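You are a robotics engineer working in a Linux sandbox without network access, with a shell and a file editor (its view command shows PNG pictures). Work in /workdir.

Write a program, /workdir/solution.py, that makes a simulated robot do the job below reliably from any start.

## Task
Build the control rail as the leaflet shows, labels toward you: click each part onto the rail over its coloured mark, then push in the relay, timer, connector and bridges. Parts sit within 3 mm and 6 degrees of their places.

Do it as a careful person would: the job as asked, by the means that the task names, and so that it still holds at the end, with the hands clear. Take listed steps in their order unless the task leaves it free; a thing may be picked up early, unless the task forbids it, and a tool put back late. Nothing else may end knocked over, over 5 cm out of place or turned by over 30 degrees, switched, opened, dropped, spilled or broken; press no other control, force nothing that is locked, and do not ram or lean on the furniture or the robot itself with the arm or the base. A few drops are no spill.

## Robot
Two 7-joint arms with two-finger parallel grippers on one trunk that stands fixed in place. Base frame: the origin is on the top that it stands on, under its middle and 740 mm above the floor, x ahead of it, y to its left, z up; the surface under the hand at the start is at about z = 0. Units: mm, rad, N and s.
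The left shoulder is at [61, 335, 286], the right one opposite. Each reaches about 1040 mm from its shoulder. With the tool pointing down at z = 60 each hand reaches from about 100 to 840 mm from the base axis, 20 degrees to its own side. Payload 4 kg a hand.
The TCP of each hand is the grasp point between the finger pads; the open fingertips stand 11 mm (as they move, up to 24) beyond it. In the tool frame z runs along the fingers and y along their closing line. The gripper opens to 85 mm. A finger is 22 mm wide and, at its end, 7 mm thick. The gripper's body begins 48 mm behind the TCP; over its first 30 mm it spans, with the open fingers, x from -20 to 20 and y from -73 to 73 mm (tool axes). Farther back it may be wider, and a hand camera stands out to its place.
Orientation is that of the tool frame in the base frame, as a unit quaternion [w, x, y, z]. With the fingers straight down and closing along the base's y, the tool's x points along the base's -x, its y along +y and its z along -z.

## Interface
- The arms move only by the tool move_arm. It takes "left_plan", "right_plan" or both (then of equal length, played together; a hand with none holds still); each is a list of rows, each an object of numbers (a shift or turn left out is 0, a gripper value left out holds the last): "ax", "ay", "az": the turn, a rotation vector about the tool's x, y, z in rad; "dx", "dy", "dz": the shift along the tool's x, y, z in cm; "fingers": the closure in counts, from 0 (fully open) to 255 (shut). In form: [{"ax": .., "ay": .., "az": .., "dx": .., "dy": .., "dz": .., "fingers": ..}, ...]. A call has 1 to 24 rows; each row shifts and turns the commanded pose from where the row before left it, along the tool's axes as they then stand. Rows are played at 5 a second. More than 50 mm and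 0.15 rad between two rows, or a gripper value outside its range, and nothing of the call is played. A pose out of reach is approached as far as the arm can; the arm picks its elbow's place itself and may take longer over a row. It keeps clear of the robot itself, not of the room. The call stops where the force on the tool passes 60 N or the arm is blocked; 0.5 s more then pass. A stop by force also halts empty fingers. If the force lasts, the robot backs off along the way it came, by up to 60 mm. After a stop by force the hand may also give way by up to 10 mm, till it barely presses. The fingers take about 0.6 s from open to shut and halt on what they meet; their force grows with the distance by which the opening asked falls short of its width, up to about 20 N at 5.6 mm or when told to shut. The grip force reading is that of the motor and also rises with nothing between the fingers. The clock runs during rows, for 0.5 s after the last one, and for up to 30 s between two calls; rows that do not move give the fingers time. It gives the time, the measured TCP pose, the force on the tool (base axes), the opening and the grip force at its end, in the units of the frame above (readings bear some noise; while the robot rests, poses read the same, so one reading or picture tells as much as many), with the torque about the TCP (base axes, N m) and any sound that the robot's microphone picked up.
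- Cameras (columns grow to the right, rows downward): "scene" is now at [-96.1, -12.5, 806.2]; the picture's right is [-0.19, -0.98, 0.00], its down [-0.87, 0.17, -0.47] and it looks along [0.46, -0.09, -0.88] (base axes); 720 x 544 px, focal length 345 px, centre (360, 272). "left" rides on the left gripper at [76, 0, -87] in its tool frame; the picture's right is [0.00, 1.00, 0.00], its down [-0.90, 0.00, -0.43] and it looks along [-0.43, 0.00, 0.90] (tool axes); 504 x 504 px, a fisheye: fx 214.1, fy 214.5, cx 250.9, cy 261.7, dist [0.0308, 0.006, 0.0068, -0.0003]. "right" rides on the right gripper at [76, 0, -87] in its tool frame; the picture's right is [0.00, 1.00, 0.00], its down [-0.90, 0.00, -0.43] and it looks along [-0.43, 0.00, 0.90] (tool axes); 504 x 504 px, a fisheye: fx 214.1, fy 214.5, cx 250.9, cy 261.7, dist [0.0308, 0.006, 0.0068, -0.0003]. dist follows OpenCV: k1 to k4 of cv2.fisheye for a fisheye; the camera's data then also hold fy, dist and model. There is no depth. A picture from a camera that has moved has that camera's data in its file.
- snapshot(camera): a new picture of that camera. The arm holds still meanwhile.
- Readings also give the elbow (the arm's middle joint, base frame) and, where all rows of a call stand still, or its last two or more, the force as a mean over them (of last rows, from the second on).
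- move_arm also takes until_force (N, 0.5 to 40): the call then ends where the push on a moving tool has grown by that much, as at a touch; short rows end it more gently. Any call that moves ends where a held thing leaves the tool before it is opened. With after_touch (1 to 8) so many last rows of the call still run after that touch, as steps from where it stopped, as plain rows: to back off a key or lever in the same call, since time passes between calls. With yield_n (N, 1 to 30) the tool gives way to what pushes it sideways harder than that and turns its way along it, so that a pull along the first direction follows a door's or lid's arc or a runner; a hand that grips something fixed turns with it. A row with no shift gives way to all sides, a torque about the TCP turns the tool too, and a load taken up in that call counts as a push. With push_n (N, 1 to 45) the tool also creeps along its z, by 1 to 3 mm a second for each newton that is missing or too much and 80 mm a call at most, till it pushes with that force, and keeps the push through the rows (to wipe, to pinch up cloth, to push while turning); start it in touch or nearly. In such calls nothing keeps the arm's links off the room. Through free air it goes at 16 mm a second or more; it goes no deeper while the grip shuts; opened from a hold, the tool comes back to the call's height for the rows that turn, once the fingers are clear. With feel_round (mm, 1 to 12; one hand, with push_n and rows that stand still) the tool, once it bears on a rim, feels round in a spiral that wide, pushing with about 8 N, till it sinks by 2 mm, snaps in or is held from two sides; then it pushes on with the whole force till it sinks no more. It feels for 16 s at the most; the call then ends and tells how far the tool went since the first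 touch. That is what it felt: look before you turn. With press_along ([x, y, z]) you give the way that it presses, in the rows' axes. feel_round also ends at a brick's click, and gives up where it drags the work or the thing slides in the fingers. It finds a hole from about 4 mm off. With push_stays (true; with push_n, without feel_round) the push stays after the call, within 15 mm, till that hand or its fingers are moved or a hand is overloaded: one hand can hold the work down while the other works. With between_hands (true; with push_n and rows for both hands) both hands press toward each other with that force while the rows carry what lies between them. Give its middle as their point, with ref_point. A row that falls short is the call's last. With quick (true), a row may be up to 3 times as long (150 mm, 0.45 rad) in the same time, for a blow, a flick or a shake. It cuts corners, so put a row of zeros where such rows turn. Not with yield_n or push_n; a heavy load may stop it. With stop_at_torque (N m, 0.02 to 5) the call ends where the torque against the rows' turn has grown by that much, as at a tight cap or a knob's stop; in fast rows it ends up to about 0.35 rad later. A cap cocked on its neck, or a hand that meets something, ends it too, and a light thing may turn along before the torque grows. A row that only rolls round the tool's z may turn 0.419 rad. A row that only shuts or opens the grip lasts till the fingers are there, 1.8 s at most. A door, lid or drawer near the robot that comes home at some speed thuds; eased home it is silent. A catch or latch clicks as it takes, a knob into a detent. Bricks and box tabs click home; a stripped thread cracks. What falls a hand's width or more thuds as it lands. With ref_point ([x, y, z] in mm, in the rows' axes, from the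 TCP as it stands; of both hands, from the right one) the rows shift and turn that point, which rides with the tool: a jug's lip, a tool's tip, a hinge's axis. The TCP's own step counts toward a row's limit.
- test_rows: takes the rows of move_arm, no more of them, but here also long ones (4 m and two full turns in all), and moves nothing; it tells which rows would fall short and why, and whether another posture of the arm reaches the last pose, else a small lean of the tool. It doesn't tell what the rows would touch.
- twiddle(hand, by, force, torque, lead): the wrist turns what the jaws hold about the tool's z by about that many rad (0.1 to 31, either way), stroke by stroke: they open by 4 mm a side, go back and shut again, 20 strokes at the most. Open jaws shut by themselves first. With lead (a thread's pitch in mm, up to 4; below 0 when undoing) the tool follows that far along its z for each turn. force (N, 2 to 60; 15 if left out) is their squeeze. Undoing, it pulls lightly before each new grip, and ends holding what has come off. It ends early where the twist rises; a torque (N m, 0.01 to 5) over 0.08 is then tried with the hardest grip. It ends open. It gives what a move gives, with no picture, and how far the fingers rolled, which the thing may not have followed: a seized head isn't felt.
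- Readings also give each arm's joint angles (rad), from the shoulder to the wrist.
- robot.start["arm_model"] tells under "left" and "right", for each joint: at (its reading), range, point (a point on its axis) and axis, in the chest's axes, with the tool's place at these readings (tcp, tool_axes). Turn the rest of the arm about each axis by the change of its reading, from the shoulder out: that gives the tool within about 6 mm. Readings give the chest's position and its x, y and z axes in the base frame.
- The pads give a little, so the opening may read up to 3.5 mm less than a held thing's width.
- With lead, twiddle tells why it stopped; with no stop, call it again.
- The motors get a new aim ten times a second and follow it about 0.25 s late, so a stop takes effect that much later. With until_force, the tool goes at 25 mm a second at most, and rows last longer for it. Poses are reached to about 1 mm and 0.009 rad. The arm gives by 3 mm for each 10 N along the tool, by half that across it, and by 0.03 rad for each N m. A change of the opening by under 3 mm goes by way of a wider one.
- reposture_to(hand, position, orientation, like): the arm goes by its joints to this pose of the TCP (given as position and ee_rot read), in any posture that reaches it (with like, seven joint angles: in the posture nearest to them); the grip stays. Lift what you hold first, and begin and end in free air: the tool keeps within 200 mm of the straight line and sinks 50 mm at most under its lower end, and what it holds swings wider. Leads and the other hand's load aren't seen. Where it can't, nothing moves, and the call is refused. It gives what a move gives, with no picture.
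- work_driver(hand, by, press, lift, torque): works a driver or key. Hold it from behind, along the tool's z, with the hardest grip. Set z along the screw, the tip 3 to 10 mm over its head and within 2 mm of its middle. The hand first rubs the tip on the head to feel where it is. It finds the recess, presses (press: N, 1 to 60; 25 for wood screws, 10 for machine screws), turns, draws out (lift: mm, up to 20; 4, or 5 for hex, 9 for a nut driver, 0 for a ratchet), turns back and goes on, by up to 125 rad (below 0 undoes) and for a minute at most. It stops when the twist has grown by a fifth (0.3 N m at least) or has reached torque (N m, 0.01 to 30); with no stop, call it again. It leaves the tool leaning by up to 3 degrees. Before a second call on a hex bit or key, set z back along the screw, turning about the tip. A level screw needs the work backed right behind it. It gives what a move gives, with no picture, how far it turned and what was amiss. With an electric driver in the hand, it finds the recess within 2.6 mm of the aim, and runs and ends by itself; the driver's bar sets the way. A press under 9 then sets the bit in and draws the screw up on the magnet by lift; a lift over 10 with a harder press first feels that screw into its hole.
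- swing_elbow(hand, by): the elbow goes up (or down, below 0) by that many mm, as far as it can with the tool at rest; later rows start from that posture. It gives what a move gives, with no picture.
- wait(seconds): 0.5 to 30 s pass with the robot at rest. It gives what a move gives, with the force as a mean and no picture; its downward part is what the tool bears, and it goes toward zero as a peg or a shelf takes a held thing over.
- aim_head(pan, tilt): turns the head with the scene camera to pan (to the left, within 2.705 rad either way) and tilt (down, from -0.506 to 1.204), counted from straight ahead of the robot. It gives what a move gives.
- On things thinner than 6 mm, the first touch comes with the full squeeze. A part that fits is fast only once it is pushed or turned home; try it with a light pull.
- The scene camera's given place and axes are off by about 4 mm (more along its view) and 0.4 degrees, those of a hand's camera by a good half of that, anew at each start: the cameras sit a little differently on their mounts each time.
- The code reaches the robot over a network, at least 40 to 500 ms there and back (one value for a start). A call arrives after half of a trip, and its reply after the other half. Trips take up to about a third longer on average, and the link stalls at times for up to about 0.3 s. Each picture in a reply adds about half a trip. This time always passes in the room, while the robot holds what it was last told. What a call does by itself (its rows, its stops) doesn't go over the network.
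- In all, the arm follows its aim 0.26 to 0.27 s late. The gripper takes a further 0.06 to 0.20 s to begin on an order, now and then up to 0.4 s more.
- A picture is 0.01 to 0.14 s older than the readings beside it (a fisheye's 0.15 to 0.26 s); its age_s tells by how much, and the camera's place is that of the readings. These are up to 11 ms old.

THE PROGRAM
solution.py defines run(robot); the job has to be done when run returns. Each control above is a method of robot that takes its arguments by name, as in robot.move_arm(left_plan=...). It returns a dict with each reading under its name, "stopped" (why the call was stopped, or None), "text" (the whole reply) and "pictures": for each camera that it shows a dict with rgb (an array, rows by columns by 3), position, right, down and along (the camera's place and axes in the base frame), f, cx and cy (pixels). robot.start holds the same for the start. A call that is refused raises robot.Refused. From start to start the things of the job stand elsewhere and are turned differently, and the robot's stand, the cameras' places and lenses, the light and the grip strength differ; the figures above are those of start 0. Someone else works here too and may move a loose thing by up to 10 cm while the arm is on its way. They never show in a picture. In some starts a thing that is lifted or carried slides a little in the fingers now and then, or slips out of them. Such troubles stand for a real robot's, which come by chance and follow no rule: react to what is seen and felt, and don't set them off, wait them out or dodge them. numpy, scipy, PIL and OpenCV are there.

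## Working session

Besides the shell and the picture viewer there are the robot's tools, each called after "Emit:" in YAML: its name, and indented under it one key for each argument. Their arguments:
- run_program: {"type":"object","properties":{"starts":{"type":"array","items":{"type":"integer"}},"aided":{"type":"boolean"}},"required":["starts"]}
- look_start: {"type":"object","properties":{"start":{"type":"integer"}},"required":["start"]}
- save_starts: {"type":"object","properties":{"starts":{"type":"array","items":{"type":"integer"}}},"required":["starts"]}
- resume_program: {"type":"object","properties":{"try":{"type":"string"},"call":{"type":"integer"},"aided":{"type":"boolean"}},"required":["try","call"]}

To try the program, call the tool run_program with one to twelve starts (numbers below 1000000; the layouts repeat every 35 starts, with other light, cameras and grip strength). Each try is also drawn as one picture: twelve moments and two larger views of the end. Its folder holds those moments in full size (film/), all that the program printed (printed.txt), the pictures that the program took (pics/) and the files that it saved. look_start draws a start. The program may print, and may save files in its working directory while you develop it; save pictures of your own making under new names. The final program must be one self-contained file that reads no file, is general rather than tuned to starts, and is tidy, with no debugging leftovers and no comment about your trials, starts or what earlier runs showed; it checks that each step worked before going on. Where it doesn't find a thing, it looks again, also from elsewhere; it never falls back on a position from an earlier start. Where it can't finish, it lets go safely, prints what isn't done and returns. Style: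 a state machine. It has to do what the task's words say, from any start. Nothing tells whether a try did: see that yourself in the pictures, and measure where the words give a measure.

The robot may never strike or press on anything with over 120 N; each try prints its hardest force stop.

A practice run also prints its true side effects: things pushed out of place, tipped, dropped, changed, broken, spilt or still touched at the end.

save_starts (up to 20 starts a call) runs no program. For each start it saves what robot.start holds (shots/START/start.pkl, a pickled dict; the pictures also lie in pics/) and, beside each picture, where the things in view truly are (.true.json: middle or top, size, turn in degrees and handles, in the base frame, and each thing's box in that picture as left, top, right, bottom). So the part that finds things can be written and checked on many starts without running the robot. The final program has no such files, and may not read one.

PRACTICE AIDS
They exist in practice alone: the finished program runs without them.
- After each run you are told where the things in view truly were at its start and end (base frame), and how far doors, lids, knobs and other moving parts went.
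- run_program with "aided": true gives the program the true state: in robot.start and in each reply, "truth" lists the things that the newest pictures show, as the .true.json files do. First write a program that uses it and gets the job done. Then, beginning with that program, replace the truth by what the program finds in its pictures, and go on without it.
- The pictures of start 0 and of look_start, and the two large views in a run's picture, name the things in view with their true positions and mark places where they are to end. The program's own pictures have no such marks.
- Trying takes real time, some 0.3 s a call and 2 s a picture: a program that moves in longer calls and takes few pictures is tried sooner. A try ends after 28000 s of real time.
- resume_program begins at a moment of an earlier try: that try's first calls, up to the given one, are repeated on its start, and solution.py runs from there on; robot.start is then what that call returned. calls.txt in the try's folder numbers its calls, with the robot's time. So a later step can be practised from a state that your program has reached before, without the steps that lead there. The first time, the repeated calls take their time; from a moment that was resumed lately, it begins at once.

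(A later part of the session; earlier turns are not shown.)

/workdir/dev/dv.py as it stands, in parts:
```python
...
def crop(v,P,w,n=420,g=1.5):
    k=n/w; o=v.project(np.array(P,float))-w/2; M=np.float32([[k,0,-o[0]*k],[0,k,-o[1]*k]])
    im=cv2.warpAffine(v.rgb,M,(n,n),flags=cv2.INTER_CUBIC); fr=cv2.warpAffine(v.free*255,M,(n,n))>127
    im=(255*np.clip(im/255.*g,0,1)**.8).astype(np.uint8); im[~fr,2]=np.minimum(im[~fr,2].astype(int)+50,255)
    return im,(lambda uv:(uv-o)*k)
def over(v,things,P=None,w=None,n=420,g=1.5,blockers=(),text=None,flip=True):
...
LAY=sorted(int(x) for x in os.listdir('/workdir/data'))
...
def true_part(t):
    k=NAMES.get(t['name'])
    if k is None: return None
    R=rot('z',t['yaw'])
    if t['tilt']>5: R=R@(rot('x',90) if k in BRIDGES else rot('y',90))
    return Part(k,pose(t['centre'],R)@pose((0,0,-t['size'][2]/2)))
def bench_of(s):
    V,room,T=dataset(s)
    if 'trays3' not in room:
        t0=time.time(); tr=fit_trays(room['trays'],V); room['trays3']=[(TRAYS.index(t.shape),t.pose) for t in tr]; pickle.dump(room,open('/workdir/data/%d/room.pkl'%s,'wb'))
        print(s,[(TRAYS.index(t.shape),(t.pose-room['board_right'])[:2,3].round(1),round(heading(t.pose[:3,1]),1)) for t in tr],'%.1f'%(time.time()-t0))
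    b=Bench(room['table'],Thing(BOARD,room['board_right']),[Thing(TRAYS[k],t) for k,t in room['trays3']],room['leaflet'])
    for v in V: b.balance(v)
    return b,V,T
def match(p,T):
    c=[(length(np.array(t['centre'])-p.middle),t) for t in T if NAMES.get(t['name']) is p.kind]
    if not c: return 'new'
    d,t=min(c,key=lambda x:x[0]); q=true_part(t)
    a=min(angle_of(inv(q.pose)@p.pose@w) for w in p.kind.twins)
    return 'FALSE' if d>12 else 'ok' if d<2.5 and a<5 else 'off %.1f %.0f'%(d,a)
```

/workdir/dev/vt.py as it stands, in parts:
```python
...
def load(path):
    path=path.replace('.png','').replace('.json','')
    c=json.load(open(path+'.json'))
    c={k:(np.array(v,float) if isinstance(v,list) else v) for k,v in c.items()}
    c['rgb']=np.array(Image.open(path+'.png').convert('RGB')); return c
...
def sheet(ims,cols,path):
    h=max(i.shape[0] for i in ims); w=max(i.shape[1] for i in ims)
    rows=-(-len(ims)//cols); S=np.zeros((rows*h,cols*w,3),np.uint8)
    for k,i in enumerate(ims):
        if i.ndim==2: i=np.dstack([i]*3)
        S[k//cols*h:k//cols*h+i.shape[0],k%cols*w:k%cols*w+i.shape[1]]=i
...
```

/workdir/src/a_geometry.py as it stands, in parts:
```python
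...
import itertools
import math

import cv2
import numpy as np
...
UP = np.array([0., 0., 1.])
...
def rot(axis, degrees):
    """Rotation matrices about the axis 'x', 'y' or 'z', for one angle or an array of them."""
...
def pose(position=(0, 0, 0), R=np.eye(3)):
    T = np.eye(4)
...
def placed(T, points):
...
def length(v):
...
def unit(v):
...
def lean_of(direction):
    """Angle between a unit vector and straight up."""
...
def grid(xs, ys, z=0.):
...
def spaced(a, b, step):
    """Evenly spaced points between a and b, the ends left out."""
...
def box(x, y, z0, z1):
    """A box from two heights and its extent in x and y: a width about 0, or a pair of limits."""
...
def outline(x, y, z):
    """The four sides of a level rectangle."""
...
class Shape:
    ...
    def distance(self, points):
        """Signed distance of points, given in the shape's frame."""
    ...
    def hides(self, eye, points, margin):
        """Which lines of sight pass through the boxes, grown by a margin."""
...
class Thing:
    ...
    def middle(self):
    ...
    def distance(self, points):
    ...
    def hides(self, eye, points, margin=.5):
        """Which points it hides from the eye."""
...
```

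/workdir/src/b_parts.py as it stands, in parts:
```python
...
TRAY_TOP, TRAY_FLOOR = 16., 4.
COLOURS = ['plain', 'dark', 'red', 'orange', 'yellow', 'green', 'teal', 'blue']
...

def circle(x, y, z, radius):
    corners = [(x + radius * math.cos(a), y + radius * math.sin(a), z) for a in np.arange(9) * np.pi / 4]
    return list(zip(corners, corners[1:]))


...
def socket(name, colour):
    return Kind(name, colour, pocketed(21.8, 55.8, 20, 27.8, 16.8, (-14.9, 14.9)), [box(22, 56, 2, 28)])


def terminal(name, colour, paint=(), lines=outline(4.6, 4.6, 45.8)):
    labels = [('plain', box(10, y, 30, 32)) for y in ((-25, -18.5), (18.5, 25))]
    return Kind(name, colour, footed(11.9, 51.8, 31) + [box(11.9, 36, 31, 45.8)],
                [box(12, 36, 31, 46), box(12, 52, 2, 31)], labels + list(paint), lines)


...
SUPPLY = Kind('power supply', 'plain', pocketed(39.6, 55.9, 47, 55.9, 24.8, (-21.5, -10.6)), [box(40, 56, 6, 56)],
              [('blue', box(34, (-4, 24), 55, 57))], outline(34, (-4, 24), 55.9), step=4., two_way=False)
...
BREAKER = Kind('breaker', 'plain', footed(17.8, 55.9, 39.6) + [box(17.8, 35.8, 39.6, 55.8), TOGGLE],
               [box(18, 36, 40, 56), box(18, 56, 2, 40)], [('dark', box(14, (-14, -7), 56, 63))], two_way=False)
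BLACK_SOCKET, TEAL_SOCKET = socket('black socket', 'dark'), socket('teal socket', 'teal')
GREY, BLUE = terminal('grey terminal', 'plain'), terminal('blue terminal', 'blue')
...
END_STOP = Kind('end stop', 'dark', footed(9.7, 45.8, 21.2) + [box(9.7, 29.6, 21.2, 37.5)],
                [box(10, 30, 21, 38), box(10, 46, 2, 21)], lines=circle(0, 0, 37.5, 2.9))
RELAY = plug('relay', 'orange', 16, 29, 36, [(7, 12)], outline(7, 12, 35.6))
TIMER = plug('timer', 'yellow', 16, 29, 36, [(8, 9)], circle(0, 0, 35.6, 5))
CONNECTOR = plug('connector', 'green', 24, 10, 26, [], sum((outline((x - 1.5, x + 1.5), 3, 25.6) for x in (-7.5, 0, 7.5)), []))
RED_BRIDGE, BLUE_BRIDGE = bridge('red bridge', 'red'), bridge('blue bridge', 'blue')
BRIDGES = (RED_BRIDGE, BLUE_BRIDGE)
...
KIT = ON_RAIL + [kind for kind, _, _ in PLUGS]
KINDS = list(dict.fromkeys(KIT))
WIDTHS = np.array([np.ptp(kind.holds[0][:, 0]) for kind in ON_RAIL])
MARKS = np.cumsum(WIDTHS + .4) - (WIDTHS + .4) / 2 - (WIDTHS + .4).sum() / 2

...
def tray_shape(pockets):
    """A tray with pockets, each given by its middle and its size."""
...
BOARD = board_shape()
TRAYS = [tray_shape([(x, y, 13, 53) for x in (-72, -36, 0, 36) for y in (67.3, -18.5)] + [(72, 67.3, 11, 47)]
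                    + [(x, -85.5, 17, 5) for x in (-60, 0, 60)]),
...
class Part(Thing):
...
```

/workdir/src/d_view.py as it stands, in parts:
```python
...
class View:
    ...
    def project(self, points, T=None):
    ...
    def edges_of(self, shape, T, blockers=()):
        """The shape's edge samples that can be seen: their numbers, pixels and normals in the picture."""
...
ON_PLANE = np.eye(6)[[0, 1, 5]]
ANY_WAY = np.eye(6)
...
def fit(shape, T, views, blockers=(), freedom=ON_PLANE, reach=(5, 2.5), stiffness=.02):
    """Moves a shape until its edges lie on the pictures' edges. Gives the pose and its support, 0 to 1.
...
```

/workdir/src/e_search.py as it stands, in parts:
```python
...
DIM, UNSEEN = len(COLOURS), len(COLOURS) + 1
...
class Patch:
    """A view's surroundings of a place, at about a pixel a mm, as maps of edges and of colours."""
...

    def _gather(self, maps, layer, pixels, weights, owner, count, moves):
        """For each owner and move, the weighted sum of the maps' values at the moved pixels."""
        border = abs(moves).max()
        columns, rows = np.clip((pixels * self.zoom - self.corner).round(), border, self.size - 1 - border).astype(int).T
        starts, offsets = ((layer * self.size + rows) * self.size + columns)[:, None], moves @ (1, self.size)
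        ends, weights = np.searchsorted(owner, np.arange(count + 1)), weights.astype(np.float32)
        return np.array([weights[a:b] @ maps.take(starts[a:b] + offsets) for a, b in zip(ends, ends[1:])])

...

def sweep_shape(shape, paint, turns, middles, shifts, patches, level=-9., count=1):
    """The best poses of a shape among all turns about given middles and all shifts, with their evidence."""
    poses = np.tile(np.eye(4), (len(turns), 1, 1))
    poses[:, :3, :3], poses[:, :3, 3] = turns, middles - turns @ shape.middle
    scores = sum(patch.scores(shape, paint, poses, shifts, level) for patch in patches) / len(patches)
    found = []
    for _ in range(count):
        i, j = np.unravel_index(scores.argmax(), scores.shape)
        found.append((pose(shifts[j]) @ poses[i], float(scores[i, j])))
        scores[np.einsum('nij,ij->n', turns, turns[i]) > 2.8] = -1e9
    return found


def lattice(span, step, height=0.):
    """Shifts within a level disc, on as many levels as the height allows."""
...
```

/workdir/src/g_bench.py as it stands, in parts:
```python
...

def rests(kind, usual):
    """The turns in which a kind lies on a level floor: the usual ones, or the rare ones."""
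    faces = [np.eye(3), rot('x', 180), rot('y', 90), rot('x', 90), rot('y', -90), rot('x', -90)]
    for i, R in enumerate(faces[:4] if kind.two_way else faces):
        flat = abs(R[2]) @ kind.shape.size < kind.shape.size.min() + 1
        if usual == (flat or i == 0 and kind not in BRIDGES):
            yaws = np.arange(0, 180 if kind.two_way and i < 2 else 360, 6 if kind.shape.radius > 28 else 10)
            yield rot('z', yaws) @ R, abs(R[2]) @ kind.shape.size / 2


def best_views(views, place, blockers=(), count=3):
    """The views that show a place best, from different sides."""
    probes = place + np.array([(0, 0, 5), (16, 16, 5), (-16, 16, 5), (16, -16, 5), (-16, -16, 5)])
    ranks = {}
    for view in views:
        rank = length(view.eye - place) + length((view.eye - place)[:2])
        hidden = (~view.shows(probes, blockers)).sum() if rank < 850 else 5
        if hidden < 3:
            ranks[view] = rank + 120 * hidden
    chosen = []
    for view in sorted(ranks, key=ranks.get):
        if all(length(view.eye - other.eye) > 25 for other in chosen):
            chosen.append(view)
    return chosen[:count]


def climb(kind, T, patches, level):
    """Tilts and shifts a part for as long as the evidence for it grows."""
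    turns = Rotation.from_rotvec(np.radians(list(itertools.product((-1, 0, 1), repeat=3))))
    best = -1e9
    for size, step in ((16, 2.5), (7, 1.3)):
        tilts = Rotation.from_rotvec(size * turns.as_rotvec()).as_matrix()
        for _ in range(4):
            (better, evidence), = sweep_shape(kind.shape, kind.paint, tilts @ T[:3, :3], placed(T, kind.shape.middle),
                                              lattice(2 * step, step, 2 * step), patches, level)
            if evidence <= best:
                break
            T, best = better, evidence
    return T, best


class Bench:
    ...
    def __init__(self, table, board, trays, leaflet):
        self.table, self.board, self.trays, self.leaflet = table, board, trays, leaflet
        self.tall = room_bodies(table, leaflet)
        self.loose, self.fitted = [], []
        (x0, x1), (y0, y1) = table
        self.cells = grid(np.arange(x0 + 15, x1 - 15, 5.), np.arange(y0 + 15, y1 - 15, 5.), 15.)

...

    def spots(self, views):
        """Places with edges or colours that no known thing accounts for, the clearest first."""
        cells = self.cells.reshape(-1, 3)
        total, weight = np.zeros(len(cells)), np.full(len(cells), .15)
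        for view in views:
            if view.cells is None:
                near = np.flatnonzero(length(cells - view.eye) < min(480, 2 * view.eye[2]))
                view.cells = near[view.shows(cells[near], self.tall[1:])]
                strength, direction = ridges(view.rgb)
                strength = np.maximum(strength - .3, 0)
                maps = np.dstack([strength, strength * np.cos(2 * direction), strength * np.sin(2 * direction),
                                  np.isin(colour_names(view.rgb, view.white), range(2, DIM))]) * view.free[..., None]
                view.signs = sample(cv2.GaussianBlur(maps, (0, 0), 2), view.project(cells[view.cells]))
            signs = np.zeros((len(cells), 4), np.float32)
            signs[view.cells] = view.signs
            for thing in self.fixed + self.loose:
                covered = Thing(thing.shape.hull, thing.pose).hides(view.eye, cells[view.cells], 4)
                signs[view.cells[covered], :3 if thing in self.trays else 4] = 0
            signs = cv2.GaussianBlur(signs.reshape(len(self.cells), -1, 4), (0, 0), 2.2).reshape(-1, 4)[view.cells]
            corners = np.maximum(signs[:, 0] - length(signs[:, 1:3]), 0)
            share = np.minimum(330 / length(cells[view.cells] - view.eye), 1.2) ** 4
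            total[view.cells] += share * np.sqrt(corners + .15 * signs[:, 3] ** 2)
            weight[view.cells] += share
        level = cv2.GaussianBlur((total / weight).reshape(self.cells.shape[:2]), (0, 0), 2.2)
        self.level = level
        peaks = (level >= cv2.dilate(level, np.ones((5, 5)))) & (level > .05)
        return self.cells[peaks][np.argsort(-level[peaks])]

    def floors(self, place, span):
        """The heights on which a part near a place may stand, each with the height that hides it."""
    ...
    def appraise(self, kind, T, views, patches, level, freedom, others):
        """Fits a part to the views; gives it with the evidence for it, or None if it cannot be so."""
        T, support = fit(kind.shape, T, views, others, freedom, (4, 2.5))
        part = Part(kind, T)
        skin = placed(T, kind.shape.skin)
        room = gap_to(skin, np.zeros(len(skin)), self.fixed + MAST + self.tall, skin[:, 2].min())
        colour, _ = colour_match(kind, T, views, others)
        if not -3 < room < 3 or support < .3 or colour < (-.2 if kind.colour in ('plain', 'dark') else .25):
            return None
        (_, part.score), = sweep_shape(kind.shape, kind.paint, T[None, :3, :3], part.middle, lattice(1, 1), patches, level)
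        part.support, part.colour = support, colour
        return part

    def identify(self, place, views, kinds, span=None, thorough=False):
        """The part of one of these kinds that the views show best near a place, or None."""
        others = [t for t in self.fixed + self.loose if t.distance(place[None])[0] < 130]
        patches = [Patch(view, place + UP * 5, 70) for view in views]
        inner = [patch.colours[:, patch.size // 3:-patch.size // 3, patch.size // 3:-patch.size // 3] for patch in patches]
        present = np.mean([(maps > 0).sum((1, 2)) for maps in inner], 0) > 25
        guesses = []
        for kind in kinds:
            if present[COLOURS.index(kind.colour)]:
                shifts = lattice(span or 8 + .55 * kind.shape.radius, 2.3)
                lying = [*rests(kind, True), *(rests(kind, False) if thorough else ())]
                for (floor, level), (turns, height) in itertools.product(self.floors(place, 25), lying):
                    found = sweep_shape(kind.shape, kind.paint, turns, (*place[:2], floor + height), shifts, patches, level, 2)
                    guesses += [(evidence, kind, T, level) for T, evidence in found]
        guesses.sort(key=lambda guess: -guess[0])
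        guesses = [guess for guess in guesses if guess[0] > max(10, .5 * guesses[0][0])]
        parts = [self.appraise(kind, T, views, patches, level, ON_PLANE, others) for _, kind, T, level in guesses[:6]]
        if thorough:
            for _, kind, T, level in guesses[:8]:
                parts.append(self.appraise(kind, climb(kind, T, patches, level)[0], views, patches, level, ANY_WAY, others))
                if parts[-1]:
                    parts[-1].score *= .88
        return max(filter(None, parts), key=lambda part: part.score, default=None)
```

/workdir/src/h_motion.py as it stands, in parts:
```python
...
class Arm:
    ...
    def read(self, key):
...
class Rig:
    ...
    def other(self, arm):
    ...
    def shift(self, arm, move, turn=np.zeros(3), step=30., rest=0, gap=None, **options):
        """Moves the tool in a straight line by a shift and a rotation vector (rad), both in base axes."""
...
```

```bash
cd /workdir; python3 - <<'E'
p='/workdir/src/g_bench.py'; s=open(p).read()
s+='''
    def missing(self, held=()):
        """The kinds of the kit's parts that are not accounted for."""
        lacking = Counter(KIT) - Counter(part.kind for part in [*self.loose, *self.fitted, *held])
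        return list(lacking)

    def pockets(self, _):
        return [placed(tray.pose, (x, y, 15)) for tray in self.trays for x, y, _, _ in POCKETS[TRAYS.index(tray.shape)]]

    def tops(self, _):
        return [p for thing in [self.board] + self.trays for p in placed(thing.pose, grid(*(
            spaced(a, b, 36) for a, b in thing.shape.bounds.T[:2]), 15).reshape(-1, 3))]

    def find_parts(self, views, rounds):
        """Adds the missing parts that the views show. Each round names places, kinds and thoroughness."""
        for places, kinds, thorough in rounds:
            for place in places(views) if set(kinds) & set(self.missing()) else ():
                wanted = [kind for kind in self.missing() if kind in kinds]
                seen = best_views(views, place, self.tall[1:])
                if wanted and seen and all(part.distance(place[None])[0] > 6 for part in self.loose):
                    t0 = time.time()
                    part = self.identify(place, seen, wanted, thorough=thorough)
                    if part and part.support < .45 and part.kind in BRIDGES and not thorough:
                        part = self.identify(part.middle, seen, [part.kind], 10, True) or part
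                    if part: self.loose.append(part); part.how = places.__name__, thorough, len(seen)
'''
s=s.replace("if present[COLOURS.index(kind.colour)]:","if present[kind.paint[kind.paint > 1] if kind.colour != 'plain' or not thorough else 0].any() or kind not in VIVID:")
s=s.replace("if present[kind.paint[kind.paint > 1] if kind.colour != 'plain' or not thorough else 0].any() or kind not in VIVID:","if present[COLOURS.index('blue' if kind is SUPPLY and not thorough else kind.colour)]:")
open(p,'w').write(s)
p='/workdir/src/b_parts.py'; s=open(p).read()
a=s.index('TRAYS = ['); b=s.index('SHEET = ')
s=s[:a]+'''POCKETS = [[(x, y, 13, 53) for x in (-72, -36, 0, 36) for y in (67.3, -18.5)] + [(72, 67.3, 11, 47)]
           + [(x, -85.5, 17, 5) for x in (-60, 0, 60)],
           [(x, 44.5, w, 57) for x, w in ((-70, 41), (-12, 23), (30, 23), (69.5, 19))]
           + [(-60, -50, 17, 30), (0, -50, 17, 30), (60, -50, 25, 11)]]
TRAYS = [tray_shape(pockets) for pockets in POCKETS]
'''+s[b:]
s=s.replace("KINDS = list(dict.fromkeys(KIT))\n","KINDS = list(dict.fromkeys(KIT))\nVIVID = [kind for kind in KINDS if kind.paint.max() > 1]\n")
open(p,'w').write(s)
p='/workdir/src/a_geometry.py'; s=open(p).read()
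s=s.replace("import math\n","import math\nfrom collections import Counter\n")
open(p,'w').write(s)
E
cat > /tmp/t12.py <<'E'
exec(open('/workdir/dev/dv.py').read())
for s in list(map(int,sys.argv[1:])) or LAY:
    b,V,T=bench_of(s); t0=time.time()
    b.find_parts(V,[(b.spots,VIVID,False),(b.spots,KINDS,False),(b.pockets,KINDS,False),(b.spots,KINDS,True)])
    print(s,len(b.loose),'%.0fs'%(time.time()-t0),'missing',[k.name for k in b.missing()],'min support %.2f'%min(p.support for p in b.loose))
    for p in b.loose:
        m=match(p,T)
        if m not in('ok','new') or p.support<.45 or (lean_of(p.pose[:3,2])>3 and p.kind not in BRIDGES): print('    %-15s'%p.kind.name,p.middle.round(),'up %.0f'%lean_of(p.pose[:3,2]),'%.0f %.2f %.2f'%(p.score,p.support,p.colour),m,p.how)
    pickle.dump([(p.kind.name,p.pose,p.score,p.support,p.colour) for p in b.loose],open('/workdir/data/%d/parts.pkl'%s,'wb'))
E
(python3 /tmp/t12.py 0 2 3 5 8 10 13 19 > /tmp/o1 &  python3 /tmp/t12.py 21 22 23 26 27 30 31 > /tmp/o2; wait); cat /tmp/o1 /tmp/o2
```

```text
0 19 8s missing [] min support 0.48
2 18 20s missing ['power supply'] min support 0.45
    red bridge      [293. 308.  16.] up 29 84 0.58 0.87 off 0.2 119 ('spots', False, 3)
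3 19 34s missing [] min support 0.30
    grey terminal   [407. 203.  22.] up 90 18 0.36 -0.01 FALSE ('pockets', False, 3)
    breaker         [565. 214.  31.] up 0 8 0.30 0.00 FALSE ('spots', True, 3)
5 18 11s missing ['red bridge'] min support 0.39
    red bridge      [409.  84.  16.] up 31 88 0.71 0.92 off 0.7 121 ('spots', False, 3)
    end stop        [408. 191.  23.] up 0 68 0.39 0.49 FALSE ('pockets', False, 3)
8 19 8s missing [] min support 0.36
    red bridge      [476.  70.   4.] up 90 129 0.71 0.85 off 1.1 180 ('spots', False, 3)
    power supply    [ 417. -323.   28.] up 0 167 0.36 0.22 FALSE ('spots', False, 3)
    grey terminal   [494.  48.  23.] up 0 -1 0.38 -0.02 FALSE ('spots', False, 3)
10 19 11s missing [] min support 0.44
    red bridge      [310. 252.  16.] up 28 71 0.58 0.92 off 1.6 117 ('spots', False, 3)
    black socket    [ 490. -369.   11.] up 90 185 0.67 0.38 off 0.7 180 ('spots', False, 3)
    grey terminal   [368. 375.  23.] up 0 45 0.44 0.03 ok ('spots', False, 3)
13 19 12s missing [] min support 0.52
19 19 12s missing [] min support 0.32
    black socket    [ 385. -390.   18.] up 0 132 0.32 0.44 FALSE ('pockets', False, 3)
21 19 10s missing [] min support 0.32
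    red bridge      [392. 392.  16.] up 30 98 0.73 0.89 off 1.6 60 ('spots', False, 3)
    end stop        [321. 387.  23.] up 0 42 0.32 0.39 FALSE ('pockets', False, 3)
22 19 8s missing [] min support 0.48
23 19 7s missing [] min support 0.45
    red bridge      [313.  11.   9.] up 122 100 0.56 0.87 off 3.1 32 ('spots', False, 3)
26 19 11s missing [] min support 0.40
    grey terminal   [322. 352.   6.] up 90 99 0.63 0.02 off 0.4 180 ('spots', False, 3)
    grey terminal   [321. 197.  10.] up 90 16 0.40 -0.09 FALSE ('pockets', False, 3)
27 19 8s missing [] min support 0.41
    red bridge      [398. 290.  20.] up 90 81 0.41 0.85 off 4.5 178 ('spots', False, 3)
    grey terminal   [511. 210.  23.] up 0 42 0.41 0.05 ok ('spots', False, 3)
30 19 9s missing [] min support 0.44
    grey terminal   [316. 592.  23.] up 0 42 0.44 -0.01 ok ('spots', False, 3)
    grey terminal   [382. 334.   6.] up 90 87 0.56 0.02 off 0.4 179 ('spots', False, 3)
31 19 8s missing [] min support 0.46
    teal socket     [ 506. -313.   11.] up 90 327 0.65 0.96 ok ('spots', False, 3)
    blue bridge     [413. 407.  16.] up 32 75 0.57 0.94 off 1.6 122 ('spots', False, 3)
```

```bash
cd /workdir; cat > /tmp/t13.py <<'E'
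exec(open('/workdir/dev/dv.py').read())
ims=[]; K={k.name:k for k in KINDS}
for s,P in ((2,(293,308,16)),(27,(397,289,16)),(23,(312,10,12)),(8,(476,70,4)),(10,(490,-369,11)),(31,(413,407,16))):
    b,V,T=bench_of(s); ps=[Part(K[n],t) for n,t,*_ in pickle.load(open('/workdir/data/%d/parts.pkl'%s,'rb'))]
    p=min(ps,key=lambda p:length(p.middle-P))
    for v in best_views(V,p.middle,b.tall[1:]): ims.append(over(v,p,n=250,blockers=b.fixed,text=str(s),w=p.shape.radius*2.6))
sheet(ims,6,'/workdir/v/a.png')
E
python3 /tmp/t13.py
```

```text
(no output)
```

View /workdir/v/a.png

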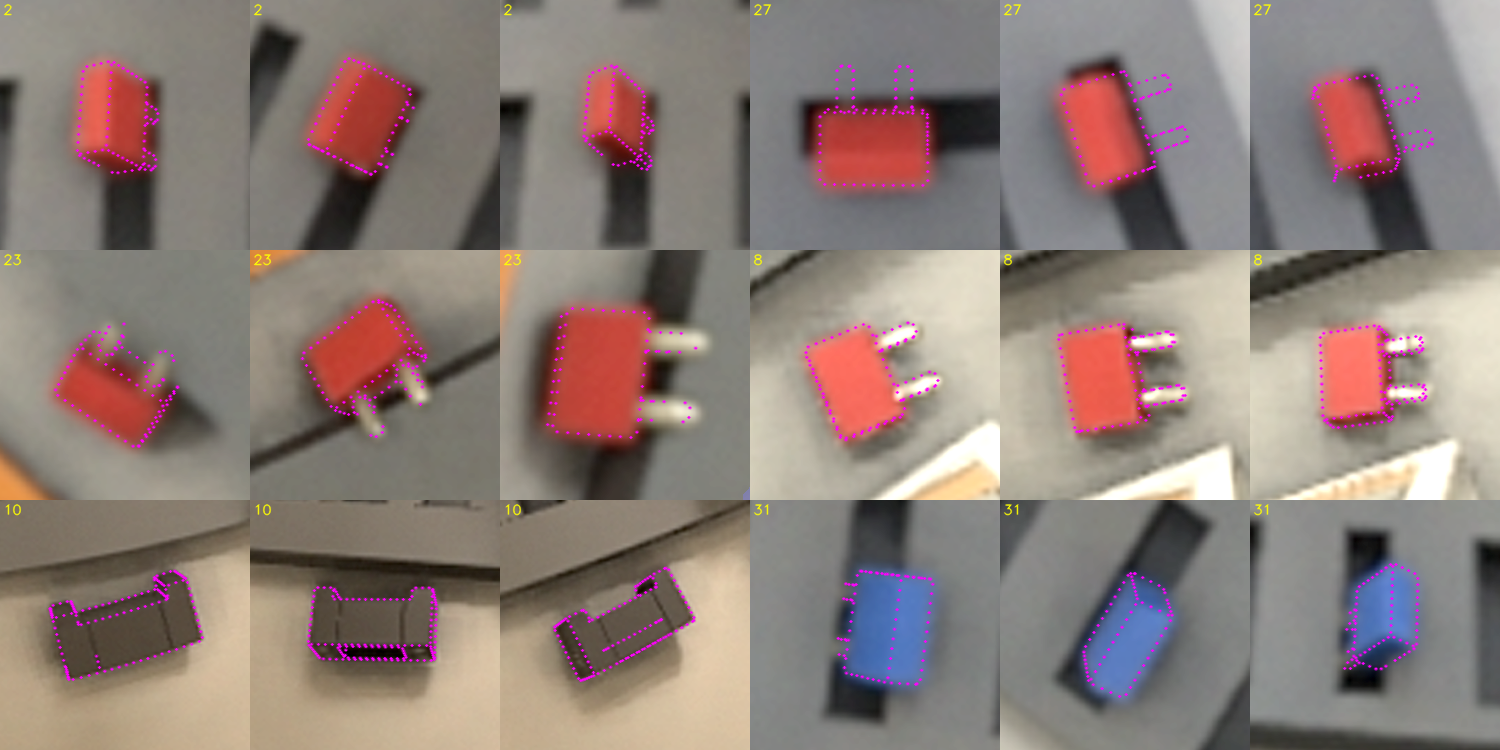

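```bash
cd /workdir; python3 - <<'E'
p='/workdir/src/g_bench.py'; s=open(p).read()
s=s.replace('''def best_views(''','''def leanings(kind):
    """Turns in coarse steps all round."""
    tilts = [rot('y', a) @ rot('z', b) for a in (35, 65, 115, 145) for b in range(0, 180 if kind.two_way else 360, 45)]
    return np.concatenate([rot('z', np.arange(0, 360, 18)) @ R for R in tilts])


def best_views(''')
a=s.index('    def identify'); b=s.index('    def missing')
s=s[:a]+'''    def identify(self, place, views, kinds, span=None, thorough=False):
        """The part of one of these kinds that the views show best near a place, or None."""
        others = [t for t in self.fixed + self.loose if t.distance(place[None])[0] < 130]
        patches = [Patch(view, place + UP * 5, 70) for view in views]
        inner = [patch.colours[:, patch.size // 3:-patch.size // 3, patch.size // 3:-patch.size // 3] for patch in patches]
        present = np.mean([(maps > 0).sum((1, 2)) for maps in inner], 0) > 25
        guesses = []
        for kind in kinds:
            if present[COLOURS.index('blue' if kind is SUPPLY and not thorough else kind.colour)]:
                shifts = lattice(span or 8 + .55 * kind.shape.radius, 2.3)
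                lying = [*rests(kind, True), *(rests(kind, False) if thorough else ())]
                for (floor, level), (turns, height) in itertools.product(self.floors(place, 25), lying):
                    found = sweep_shape(kind.shape, kind.paint, turns, (*place[:2], floor + height), shifts, patches, level, 2)
                    guesses += [(evidence, kind, T, level) for T, evidence in found]
        guesses.sort(key=lambda guess: -guess[0])
        guesses = [guess for guess in guesses if guess[0] > max(10, .5 * guesses[0][0])]
        parts = [self.appraise(kind, T, views, patches, level, ON_PLANE, others) for _, kind, T, level in guesses[:6]]
        if thorough and guesses:
            _, kind, T, _ = guesses[0]
            middle = placed(T, kind.shape.middle)
            level = max(level for _, level in self.floors(middle, 0))
            starts = sweep_shape(kind.shape, kind.paint, leanings(kind), middle, lattice(8, 2.6, 8), patches, level, 5)
            for T in [T for T, _ in starts] + [T for _, other, T, _ in guesses[:3] if other is kind]:
                parts.append(self.appraise(kind, climb(kind, T, patches, level), views, patches, level, ANY_WAY, others))
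        return max(filter(None, parts), key=lambda part: part.score, default=None)

'''+s[b:]
s=s.replace("""            T, best = better, evidence
    return T, best""","""            T, best = better, evidence
    return T""")
s=s.replace("""        part.support, part.colour = support, colour
""","""        part.support, part.colour = support, colour
        part.score *= (.5 + support) * (1 if freedom is ON_PLANE else .9)
""")
a=s.index('                    t0 = time.time()')
s=s[:a]+'''                    part = self.identify(place, seen, wanted, thorough=thorough)
                    if part and not thorough and (part.support < .52 or part.kind in BRIDGES and part.middle[2] > 6):
                        part = self.identify(part.middle, best_views(views, part.middle, self.tall[1:]) or seen, wanted,
                                             thorough=part.kind in BRIDGES) or part
                    if part:
                        part.how = places.__name__, thorough, len(seen)
                        (self.loose if part.support > SURE else self.leads).append(part)
'''
s=s.replace("self.loose, self.fitted = [], []","self.loose, self.fitted, self.leads = [], [], []")
s=s.replace("def rests(","SURE = .42    # the support from which a find counts\n\n\ndef rests(")
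open(p,'w').write(s)
E
sed -i "s/^    for p in b.loose:/    for p in b.loose+b.leads:/; s/'%.0f %.2f %.2f'%(p.score,p.support,p.colour),m,p.how)/'%.0f %.2f %.2f'%(p.score,p.support,p.colour),m,p.how,'LEAD'*(p in b.leads))/; s/,(b.spots,KINDS,True)//" /tmp/t12.py
(python3 /tmp/t12.py 0 2 3 5 8 10 13 19 > /tmp/o1 &  python3 /tmp/t12.py 21 22 23 26 27 30 31 > /tmp/o2; wait); cat /tmp/o1 /tmp/o2
```

```text
0 19 10s missing [] min support 0.50
2 18 16s missing ['power supply'] min support 0.45
    red bridge      [293. 308.  16.] up 30 93 0.59 0.86 off 0.3 120 ('spots', False, 3) 
3 18 37s missing ['breaker'] min support 0.54
5 18 12s missing ['red bridge'] min support 0.43
    red bridge      [409.  84.  16.] up 31 111 0.73 0.92 off 0.8 121 ('spots', False, 3) 
    end stop        [321. 192.  35.] up 0 83 0.43 0.48 FALSE ('pockets', False, 3) 
    end stop        [408. 191.  23.] up 0 61 0.39 0.48 FALSE ('pockets', False, 3) LEAD
8 19 11s missing [] min support 0.53
    red bridge      [476.  70.   4.] up 90 157 0.71 0.85 off 1.1 180 ('spots', False, 3) 
    grey terminal   [479.  38.   6.] up 90 18 0.33 0.03 FALSE ('spots', False, 3) LEAD
10 19 14s missing [] min support 0.43
    red bridge      [310. 252.  16.] up 27 80 0.60 0.92 off 1.5 117 ('spots', False, 3) 
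    black socket    [ 490. -369.   11.] up 90 216 0.67 0.38 off 0.7 180 ('spots', False, 3) 
    grey terminal   [322. 203.  10.] up 90 13 0.43 -0.17 FALSE ('pockets', False, 3) 
    grey terminal   [368. 375.  23.] up 0 39 0.41 0.04 ok ('spots', False, 3) LEAD
13 19 9s missing [] min support 0.52
19 18 17s missing ['black socket'] min support 0.49
    black socket    [ 385. -390.   18.] up 0 108 0.32 0.44 FALSE ('pockets', False, 3) LEAD
    black socket    [ 390. -453.   30.] up 0 171 0.41 0.43 FALSE ('pockets', False, 3) LEAD
    black socket    [ 392. -493.   18.] up 0 96 0.38 0.29 FALSE ('pockets', False, 3) LEAD
    black socket    [ 392. -533.   18.] up 0 59 0.34 0.11 FALSE ('pockets', False, 3) LEAD
21 19 16s missing [] min support 0.44
    red bridge      [392. 392.  16.] up 31 125 0.74 0.90 off 1.6 59 ('spots', False, 3) 
    end stop        [327. 352.  35.] up 0 68 0.44 0.30 FALSE ('pockets', False, 3) 
    end stop        [326. 387.  23.] up 0 41 0.34 0.34 FALSE ('pockets', False, 3) LEAD
    end stop        [413. 352.  35.] up 0 70 0.41 0.35 FALSE ('pockets', False, 3) LEAD
22 19 15s missing [] min support 0.48
23 19 15s missing [] min support 0.46
    red bridge      [313.  10.  10.] up 126 115 0.61 0.80 off 2.5 36 ('spots', False, 3) 
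26 19 19s missing [] min support 0.47
    grey terminal   [322. 352.   6.] up 90 112 0.63 0.02 off 0.4 180 ('spots', False, 3) 
    grey terminal   [321. 197.  10.] up 90 24 0.40 -0.15 FALSE ('pockets', False, 3) LEAD
27 18 16s missing ['grey terminal'] min support 0.46
    red bridge      [398. 282.  22.] up 44 84 0.55 0.80 off 9.4 46 ('spots', False, 3) 
    grey terminal   [511. 210.  23.] up 0 38 0.41 0.05 ok ('spots', False, 3) LEAD
30 19 11s missing [] min support 0.43
    grey terminal   [316. 592.  23.] up 0 54 0.43 0.02 ok ('spots', False, 3) 
    grey terminal   [382. 334.   6.] up 90 93 0.56 0.02 off 0.4 179 ('spots', False, 3) 
31 19 10s missing [] min support 0.45
    teal socket     [ 506. -313.   11.] up 90 375 0.65 0.96 ok ('spots', False, 3) 
    blue bridge     [413. 407.  16.] up 32 80 0.56 0.94 off 1.6 122 ('spots', False, 3) 
    grey terminal   [421. 216.  23.] up 0 56 0.45 0.04 ok ('spots', False, 3) 
```

```bash
cd /workdir; cat > /tmp/t13.py <<'E'
exec(open('/workdir/dev/dv.py').read())
ims=[]; K={k.name:k for k in KINDS}
for s,P in ((5,(408,46,23)),(19,(385,-450,18)),(2,(345,-72,28)),(3,(428,-183,32)),(5,(317,238,5)),(27,(511,210,23))):
    b,V,T=bench_of(s); p=true_part(min(T,key=lambda t:length(np.array(t['centre'])-P)))
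    vs=best_views(V,p.middle,b.tall[1:]); q=b.identify(p.middle,vs,[p.kind]); sp=b.spots(V)
    print(s,fit(p.shape,p.pose,vs,b.fixed)[1],q and (q.middle,q.score,q.support,q.colour),length((sp-p.middle)[:,:2]).min())
    for v in vs: ims.append(crop(v,p.middle,110,250,1.7)[0])
sheet(ims,6,'/workdir/v/a.png')
E
python3 /tmp/t13.py
```

```text
5 0.5832794808174127 (array([407.76,  45.86,  22.75]), 77.30220136195678, 0.5840121380246134, np.float64(0.2818535946815117)) 39.08791396644028
19 0.4901829852955626 (array([ 389.31, -452.28,   17.9 ]), 168.11814322075705, 0.41846394648862456, np.float64(0.519015648023395)) 92.63981679236362
2 0.6612996405915955 (array([344.  , -71.83,  27.95]), 340.60334671700053, 0.662044780052435, np.float64(0.20092693616525012)) 40.31268961037476
3 0.5667178681555739 (array([ 428.02, -183.21,   31.15]), 156.97018007457538, 0.6041989474908988, np.float64(0.06695883866013028)) 40.633102257157766
5 0.6861180640065534 (array([316.14, 238.39,   4.2 ]), 151.104336908602, 0.6783859615294711, np.float64(0.8313871865022188)) 36.06060852787694
27 0.41261887177984186 (array([510.77, 209.62,  22.9 ]), 38.3338007983672, 0.40916003566506787, np.float64(0.04790125470665879)) 5.501699324106111
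```

View /workdir/v/a.png

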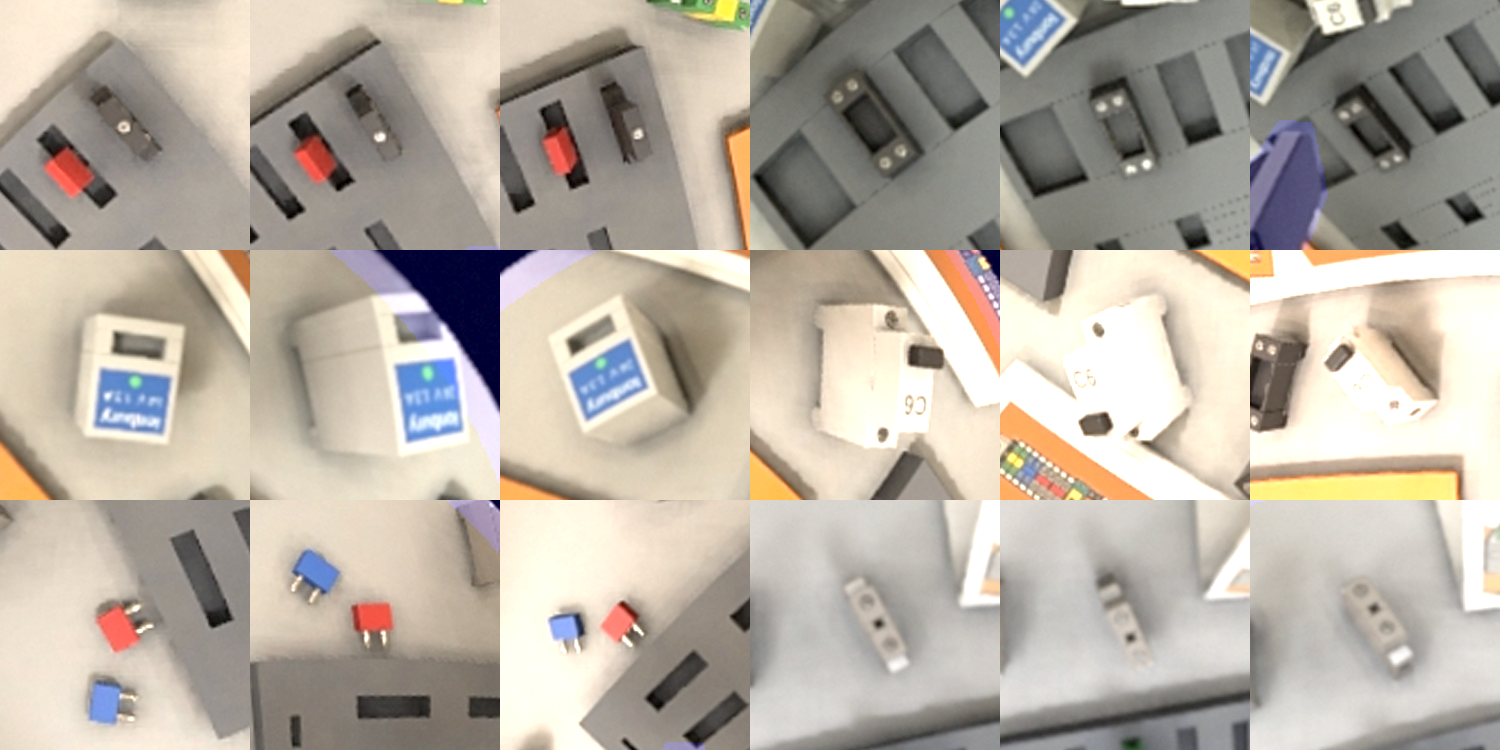

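```bash
cd /workdir; python3 - <<'E'
p='/workdir/src/b_parts.py'; s=open(p).read()
s=s.replace('''def circle(x, y, z, radius):
    corners = [(x + radius * math.cos(a), y + radius * math.sin(a), z) for a in np.arange(9) * np.pi / 4]
    return list(zip(corners, corners[1:]))
''','''def circles(xs, ys, z, radius=2.9):
    """The borders of screw heads or other round marks."""
    ring = [(radius * math.cos(a), radius * math.sin(a)) for a in np.arange(7) * np.pi / 3]
    return [((x + a[0], y + a[1], z), (x + b[0], y + b[1], z)) for x in xs for y in ys for a, b in zip(ring, ring[1:])]
''')
s=s.replace('''[box(22, 56, 2, 28)])''','''[box(22, 56, 2, 28)],
                [('plain', box(16, y, 27, 29)) for y in ((-25, -19), (19, 25))], circles((-5, 5), (-22, 22), 27.8, 3.2))''')
s=s.replace("labels + list(paint), lines)","labels + list(paint), lines + circles([0], (-11.5, 11.5), 45.8, 3.2))")
s=s.replace("lines=circle(0, 0, 37.5, 2.9))","lines=circles([0], [0], 37.5, 3.2))")
s=s.replace("circle(0, 0, 35.6, 5))","circles([0], [0], 35.6, 5.5))")
s=s.replace("sum((outline((x - 1.5, x + 1.5), 3, 25.6) for x in (-7.5, 0, 7.5)), []))","circles((-7.5, 0, 7.5), [0], 25.6, 1.8))")
s=s.replace("[('dark', box(14, (-14, -7), 56, 63))], two_way=False)","[('dark', box(14, (-14, -7), 56, 63))],\n               circles([0], (-23, 23), 39.6, 3.2), two_way=False)")
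s=s.replace("radius=2.9","radius=3.2").replace(", 3.2)",")")
open(p,'w').write(s)
p='/workdir/src/e_search.py'; s=open(p).read()
s=s.replace('''    def _gather(''','''    def discount(self, tray):
        """Takes away the evidence that an empty tray gives."""
        _, pixels, normals = self.view.edges_of(tray.shape, tray.pose)
        reach = normals[:, ::-1] * (1, -1) * 3.5
        strokes = ((pixels * self.zoom - self.corner)[:, None] + np.stack([-reach, reach], 1)).round().astype(np.int32)
        for k, layer in enumerate(self.edges):
            known = np.zeros(layer.shape, np.uint8)
            cv2.polylines(known, strokes[abs(normals @ (math.cos(k * np.pi / 8), math.sin(k * np.pi / 8))) > .85], False, 1, 2)
            layer[(known > 0) & (layer > 0)] *= .15
        known = np.zeros(self.names.shape, np.uint8)
        for x, y, w, d in POCKETS[TRAYS.index(tray.shape)]:
            rim = placed(tray.pose, [a for a, _ in outline(w + 2, d + 2, TRAY_TOP)] + np.array((x, y, 0)))
            cv2.fillConvexPoly(known, (self.view.project(rim) * self.zoom - self.corner).round().astype(np.int32), 1)
        self.colours[:2, (known > 0) & np.isin(self.names, (1, DIM))] *= .1

    def _gather(''')
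open(p,'w').write(s)
p='/workdir/src/g_bench.py'; s=open(p).read()
s=s.replace('''        inner = [patch''','''        for patch, tray in itertools.product(patches, self.trays):
            if tray.distance(place[None])[0] < 50:
                patch.discount(tray)
        inner = [patch''')
s=s.replace('''(0, 0), 2.2)
        self.level = level
        peaks = (level >= cv2.dilate(level, np.ones((5, 5)))) & (level > .05)
        return self.cells[peaks][np.argsort(-level[peaks])]
''','''(0, 0), 1.8).ravel()
        known = len(self.loose)
        while level.max() > .06:
            place = cells[level.argmax()]
            yield place
            level[length(cells - place) < 27] = 0
            for part in self.loose[known:]:
                near = np.flatnonzero(level > .06)
                level[near[part.distance(cells[near]) < 28]] = 0
            known = len(self.loose)
''')
s=s.replace("""            for place in places(views) if set(kinds) & set(self.missing()) else ():
                wanted = [kind for kind in self.missing() if kind in kinds]
""","""            for place in places(views) if set(kinds) & set(self.missing()) else ():
                wanted = [kind for kind in self.missing() if kind in kinds]
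                if not wanted:
                    break
""")
s=s.replace("part.support > SURE else","part.support > SURE and part.score > 25 else")
open(p,'w').write(s)
E
sed -i "s/\[(b.spots,VIVID,False),(b.spots,KINDS,False),(b.pockets,KINDS,False)\]/[(b.spots,VIVID,False),(b.spots,KINDS,False),(b.pockets,KINDS,False),(b.spots,KINDS,False)]/; s/or p.support<.45 or/or p.support<.45 or p.score<45 or/" /tmp/t12.py
(python3 /tmp/t12.py 0 2 3 5 8 10 13 19 > /tmp/o1 &  python3 /tmp/t12.py 21 22 23 26 27 30 31 > /tmp/o2; wait); cat /tmp/o1 /tmp/o2
```

```text
0 19 20s missing [] min support 0.50
2 19 15s missing [] min support 0.46
    red bridge      [293. 308.  16.] up 30 88 0.59 0.86 off 0.3 120 ('spots', False, 3) 
3 19 36s missing [] min support 0.54
5 19 23s missing [] min support 0.45
    red bridge      [409.  84.  16.] up 31 104 0.71 0.92 off 0.7 121 ('spots', False, 3) 
    end stop        [ 156. -289.   19.] up 0 145 0.45 0.65 FALSE ('spots', False, 3) 
8 19 14s missing [] min support 0.54
    red bridge      [476.  70.   4.] up 90 157 0.71 0.85 off 1.1 180 ('spots', False, 3) 
    breaker         [476.  21.   9.] up 90 20 0.36 0.06 FALSE ('spots', False, 3) LEAD
10 19 39s missing [] min support 0.42
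    red bridge      [310. 252.  16.] up 28 67 0.60 0.92 off 1.5 117 ('spots', False, 3) 
    black socket    [ 490. -369.   11.] up 90 214 0.66 0.37 off 0.7 180 ('spots', False, 3) 
    grey terminal   [368. 375.  23.] up 0 46 0.42 0.04 ok ('spots', False, 3) 
13 19 27s missing [] min support 0.52
19 19 35s missing [] min support 0.49
21 19 18s missing [] min support 0.54
    red bridge      [392. 392.  17.] up 31 115 0.74 0.90 off 1.5 59 ('spots', False, 3) 
22 19 21s missing [] min support 0.48
23 19 14s missing [] min support 0.45
    red bridge      [313.  10.  10.] up 126 116 0.61 0.80 off 2.5 36 ('spots', False, 3) 
    grey terminal   [360. 325.  23.] up 0 35 0.45 0.03 ok ('spots', False, 3) 
26 19 38s missing [] min support 0.48
    grey terminal   [322. 352.   6.] up 90 112 0.62 0.02 off 0.4 180 ('spots', False, 3) 
27 19 41s missing [] min support 0.43
    red bridge      [398. 282.  22.] up 44 73 0.55 0.81 off 9.4 46 ('spots', False, 3) 
    grey terminal   [ 68. 226.  23.] up 0 55 0.43 0.02 ok ('spots', False, 3) 
    grey terminal   [511. 210.  23.] up 0 44 0.41 0.05 ok ('spots', False, 3) LEAD
    grey terminal   [511. 210.  23.] up 0 45 0.41 0.05 ok ('spots', False, 3) LEAD
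    grey terminal   [511. 210.  23.] up 0 45 0.41 0.05 ok ('spots', False, 3) LEAD
    grey terminal   [511. 210.  23.] up 0 44 0.41 0.05 ok ('spots', False, 3) LEAD
    grey terminal   [511. 210.  23.] up 0 45 0.41 0.05 ok ('spots', False, 3) LEAD
30 19 18s missing [] min support 0.43
    grey terminal   [316. 592.  23.] up 0 49 0.43 0.02 ok ('spots', False, 3) 
    grey terminal   [382. 334.   6.] up 90 99 0.56 0.02 off 0.4 179 ('spots', False, 3) 
31 19 15s missing [] min support 0.46
    teal socket     [ 506. -313.   11.] up 90 368 0.63 0.96 ok ('spots', False, 3) 
    blue bridge     [413. 407.  16.] up 32 74 0.57 0.94 off 1.6 122 ('spots', False, 3) 
```

```bash
cd /workdir; python3 - <<'E'
p='/workdir/src/e_search.py'; s=open(p).read()
a=s.index('    def _gather'); b=s.index('def sweep_shape')
s=s[:a]+'''    def _gather(self, maps, layer, places, level, weights, owner, count, moves):
        """For each owner and move, the weighted sum of the maps' values at the moved places."""
        low = places[:, 2] < level - 1
        if low.any():
            maps, layer = np.concatenate([maps, np.maximum(maps - .25, 0)]), layer + len(maps) * low
        border = abs(moves).max()
        pixels = self.view.project(places) * self.zoom - self.corner
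        columns, rows = np.clip(pixels.round(), border, self.size - 1 - border).astype(int).T
        starts, offsets = ((layer * self.size + rows) * self.size + columns)[:, None], moves @ (1, self.size)
        ends, weights = np.searchsorted(owner, np.arange(count + 1)), weights.astype(np.float32)
        return np.array([weights[a:b] @ maps.take(starts[a:b] + offsets) for a, b in zip(ends, ends[1:])])

    def scores(self, shape, paint, poses, shifts, level):
        """The evidence for a shape at each pose, moved by each shift. What lies below level may be hidden."""
        view, R, origins = self.view, poses[:, :3, :3], poses[:, :3, 3]
        moves = ((view.project(self.centre + shifts) - view.project(self.centre)) * self.zoom).round().astype(int)
        eyes = np.einsum('ni,nij->nj', view.eye - origins, R)[:, None]
        stride = 2 if len(poses) > 1 else 1

        def in_sight(points):
            owner, index = np.nonzero(~shape.hides(eyes, points[::stride], -.12))
            return owner, index * stride, np.einsum('nij,nj->ni', R[owner], points[index * stride]) + origins[owner]

        owner, index, places = in_sight(shape.points)
        along = view.project(places + np.einsum('nij,nj->ni', R[owner], shape.tangents[index])) - view.project(places)
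        layer = (np.arctan2(along[:, 0], -along[:, 1]) * 8 / np.pi).round().astype(int) % 8
        weights = length(along) * length(places - view.eye) / view.focal[0] * shape.step
        total = self._gather(self.edges, layer, places, level, weights, owner, len(poses), moves)
        if paint is not None:
            owner, index, places = in_sight(shape.skin)
            facing = np.einsum('ni,ni->n', unit(eyes[owner, 0] - shape.skin[index]), shape.normals[index])
            weights = np.maximum(facing, 0) * shape.step ** 2 * .6
            total += self._gather(self.colours, paint[index], places, level, weights, owner, len(poses), moves)
        return total * stride


'''+s[b:]
open(p,'w').write(s)
p='/workdir/src/g_bench.py'; s=open(p).read()
s=s.replace("def spots(self, views):","def spots(self, views, least=.11):").replace("level.max() > .06","level.max() > least").replace("np.flatnonzero(level > .06)","np.flatnonzero(level > least)")
s=s.replace('''    def pockets(self''','''    def faint_spots(self, views):
        return self.spots(views, .06)

    def pockets(self''')
s=s.replace('''                        (self.loose if part.support > SURE and part.score > 25 else self.leads).append(part)
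''','''                        self.admit(part)

    def admit(self, part):
        """Takes up a find in place of weaker ones in the same space; a weak one is only a lead."""
        sure = part.support > SURE and part.score > 25
        skin = placed(part.pose, part.shape.skin)
        rivals = [other for other in self.loose + self.leads * (not sure) if other.distance(skin).min() < -3]
        if all(part.score > other.score for other in rivals) and (sure or not set(rivals) & set(self.loose)):
            self.loose = [other for other in self.loose if other not in rivals] + [part] * sure
            self.leads = [other for other in self.leads if other not in rivals] + [part] * (not sure)
''')
s=s.replace("""        known = len(self.loose)
        while""","""        known = set(self.loose)
        while""").replace("for part in self.loose[known:]:","for part in set(self.loose) - known:").replace("            known = len(self.loose)","            known = set(self.loose)")
s=s.replace("sure = part.support > SURE and part.score > 25","sure = bool(part.support > SURE and part.score > 25)")
open(p,'w').write(s)
E
sed -i "s/(b.pockets,KINDS,False),(b.spots,KINDS,False)\]/(b.pockets,KINDS,False),(b.faint_spots,KINDS,False)]/" /tmp/t12.py
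(python3 /tmp/t12.py 0 2 3 5 8 10 13 19 > /tmp/o1 &  python3 /tmp/t12.py 21 22 23 26 27 30 31 > /tmp/o2; wait); cat /tmp/o1 /tmp/o2
```

```text
0 19 16s missing [] min support 0.50
2 19 11s missing [] min support 0.46
    red bridge      [293. 308.  16.] up 30 90 0.59 0.86 off 0.3 120 ('spots', False, 3) 
3 19 28s missing [] min support 0.54
5 19 15s missing [] min support 0.48
    red bridge      [409.  84.  16.] up 31 105 0.71 0.92 off 0.7 121 ('spots', False, 3) 
    end stop        [408.  46.  23.] up 0 32 0.58 0.28 ok ('pockets', False, 3) 
8 19 9s missing [] min support 0.54
    red bridge      [476.  70.   4.] up 90 157 0.71 0.85 off 1.1 180 ('spots', False, 3) 
    breaker         [476.  21.   9.] up 90 20 0.36 0.06 FALSE ('spots', False, 3) LEAD
10 19 15s missing [] min support 0.42
    red bridge      [310. 252.  16.] up 28 68 0.60 0.92 off 1.5 117 ('spots', False, 3) 
    black socket    [ 490. -369.   11.] up 90 214 0.66 0.37 off 0.7 180 ('spots', False, 3) 
    grey terminal   [368. 375.  23.] up 0 46 0.42 0.04 ok ('spots', False, 3) 
13 19 13s missing [] min support 0.52
19 19 15s missing [] min support 0.49
21 19 13s missing [] min support 0.54
    red bridge      [392. 392.  17.] up 31 116 0.73 0.91 off 1.5 59 ('spots', False, 3) 
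22 19 14s missing [] min support 0.48
23 19 16s missing [] min support 0.45
    grey terminal   [360. 325.  23.] up 0 35 0.45 0.03 ok ('spots', False, 3) 
    red bridge      [313.  10.  10.] up 126 117 0.61 0.80 off 2.6 36 ('faint_spots', False, 3) 
26 19 20s missing [] min support 0.48
    grey terminal   [322. 352.   6.] up 90 112 0.62 0.02 off 0.4 180 ('spots', False, 3) 
27 19 19s missing [] min support 0.43
    red bridge      [398. 288.  16.] up 31 74 0.62 0.96 off 1.5 121 ('spots', False, 3) 
    grey terminal   [ 68. 226.  23.] up 0 55 0.43 0.02 ok ('faint_spots', False, 3) 
    grey terminal   [511. 210.  23.] up 0 44 0.41 0.05 ok ('spots', False, 3) LEAD
    grey terminal   [511. 210.  23.] up 0 45 0.41 0.05 ok ('spots', False, 3) LEAD
    grey terminal   [511. 210.  23.] up 0 44 0.41 0.05 ok ('faint_spots', False, 3) LEAD
    grey terminal   [511. 210.  23.] up 0 45 0.41 0.05 ok ('faint_spots', False, 3) LEAD
30 19 10s missing [] min support 0.43
    grey terminal   [316. 592.  23.] up 0 49 0.43 0.02 ok ('spots', False, 3) 
    grey terminal   [382. 334.   6.] up 90 99 0.56 0.02 off 0.4 179 ('spots', False, 3) 
31 19 12s missing [] min support 0.46
    teal socket     [ 506. -313.   11.] up 90 368 0.63 0.96 ok ('spots', False, 3) 
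    blue bridge     [413. 407.  16.] up 32 77 0.57 0.94 off 1.6 122 ('spots', False, 3) 
```

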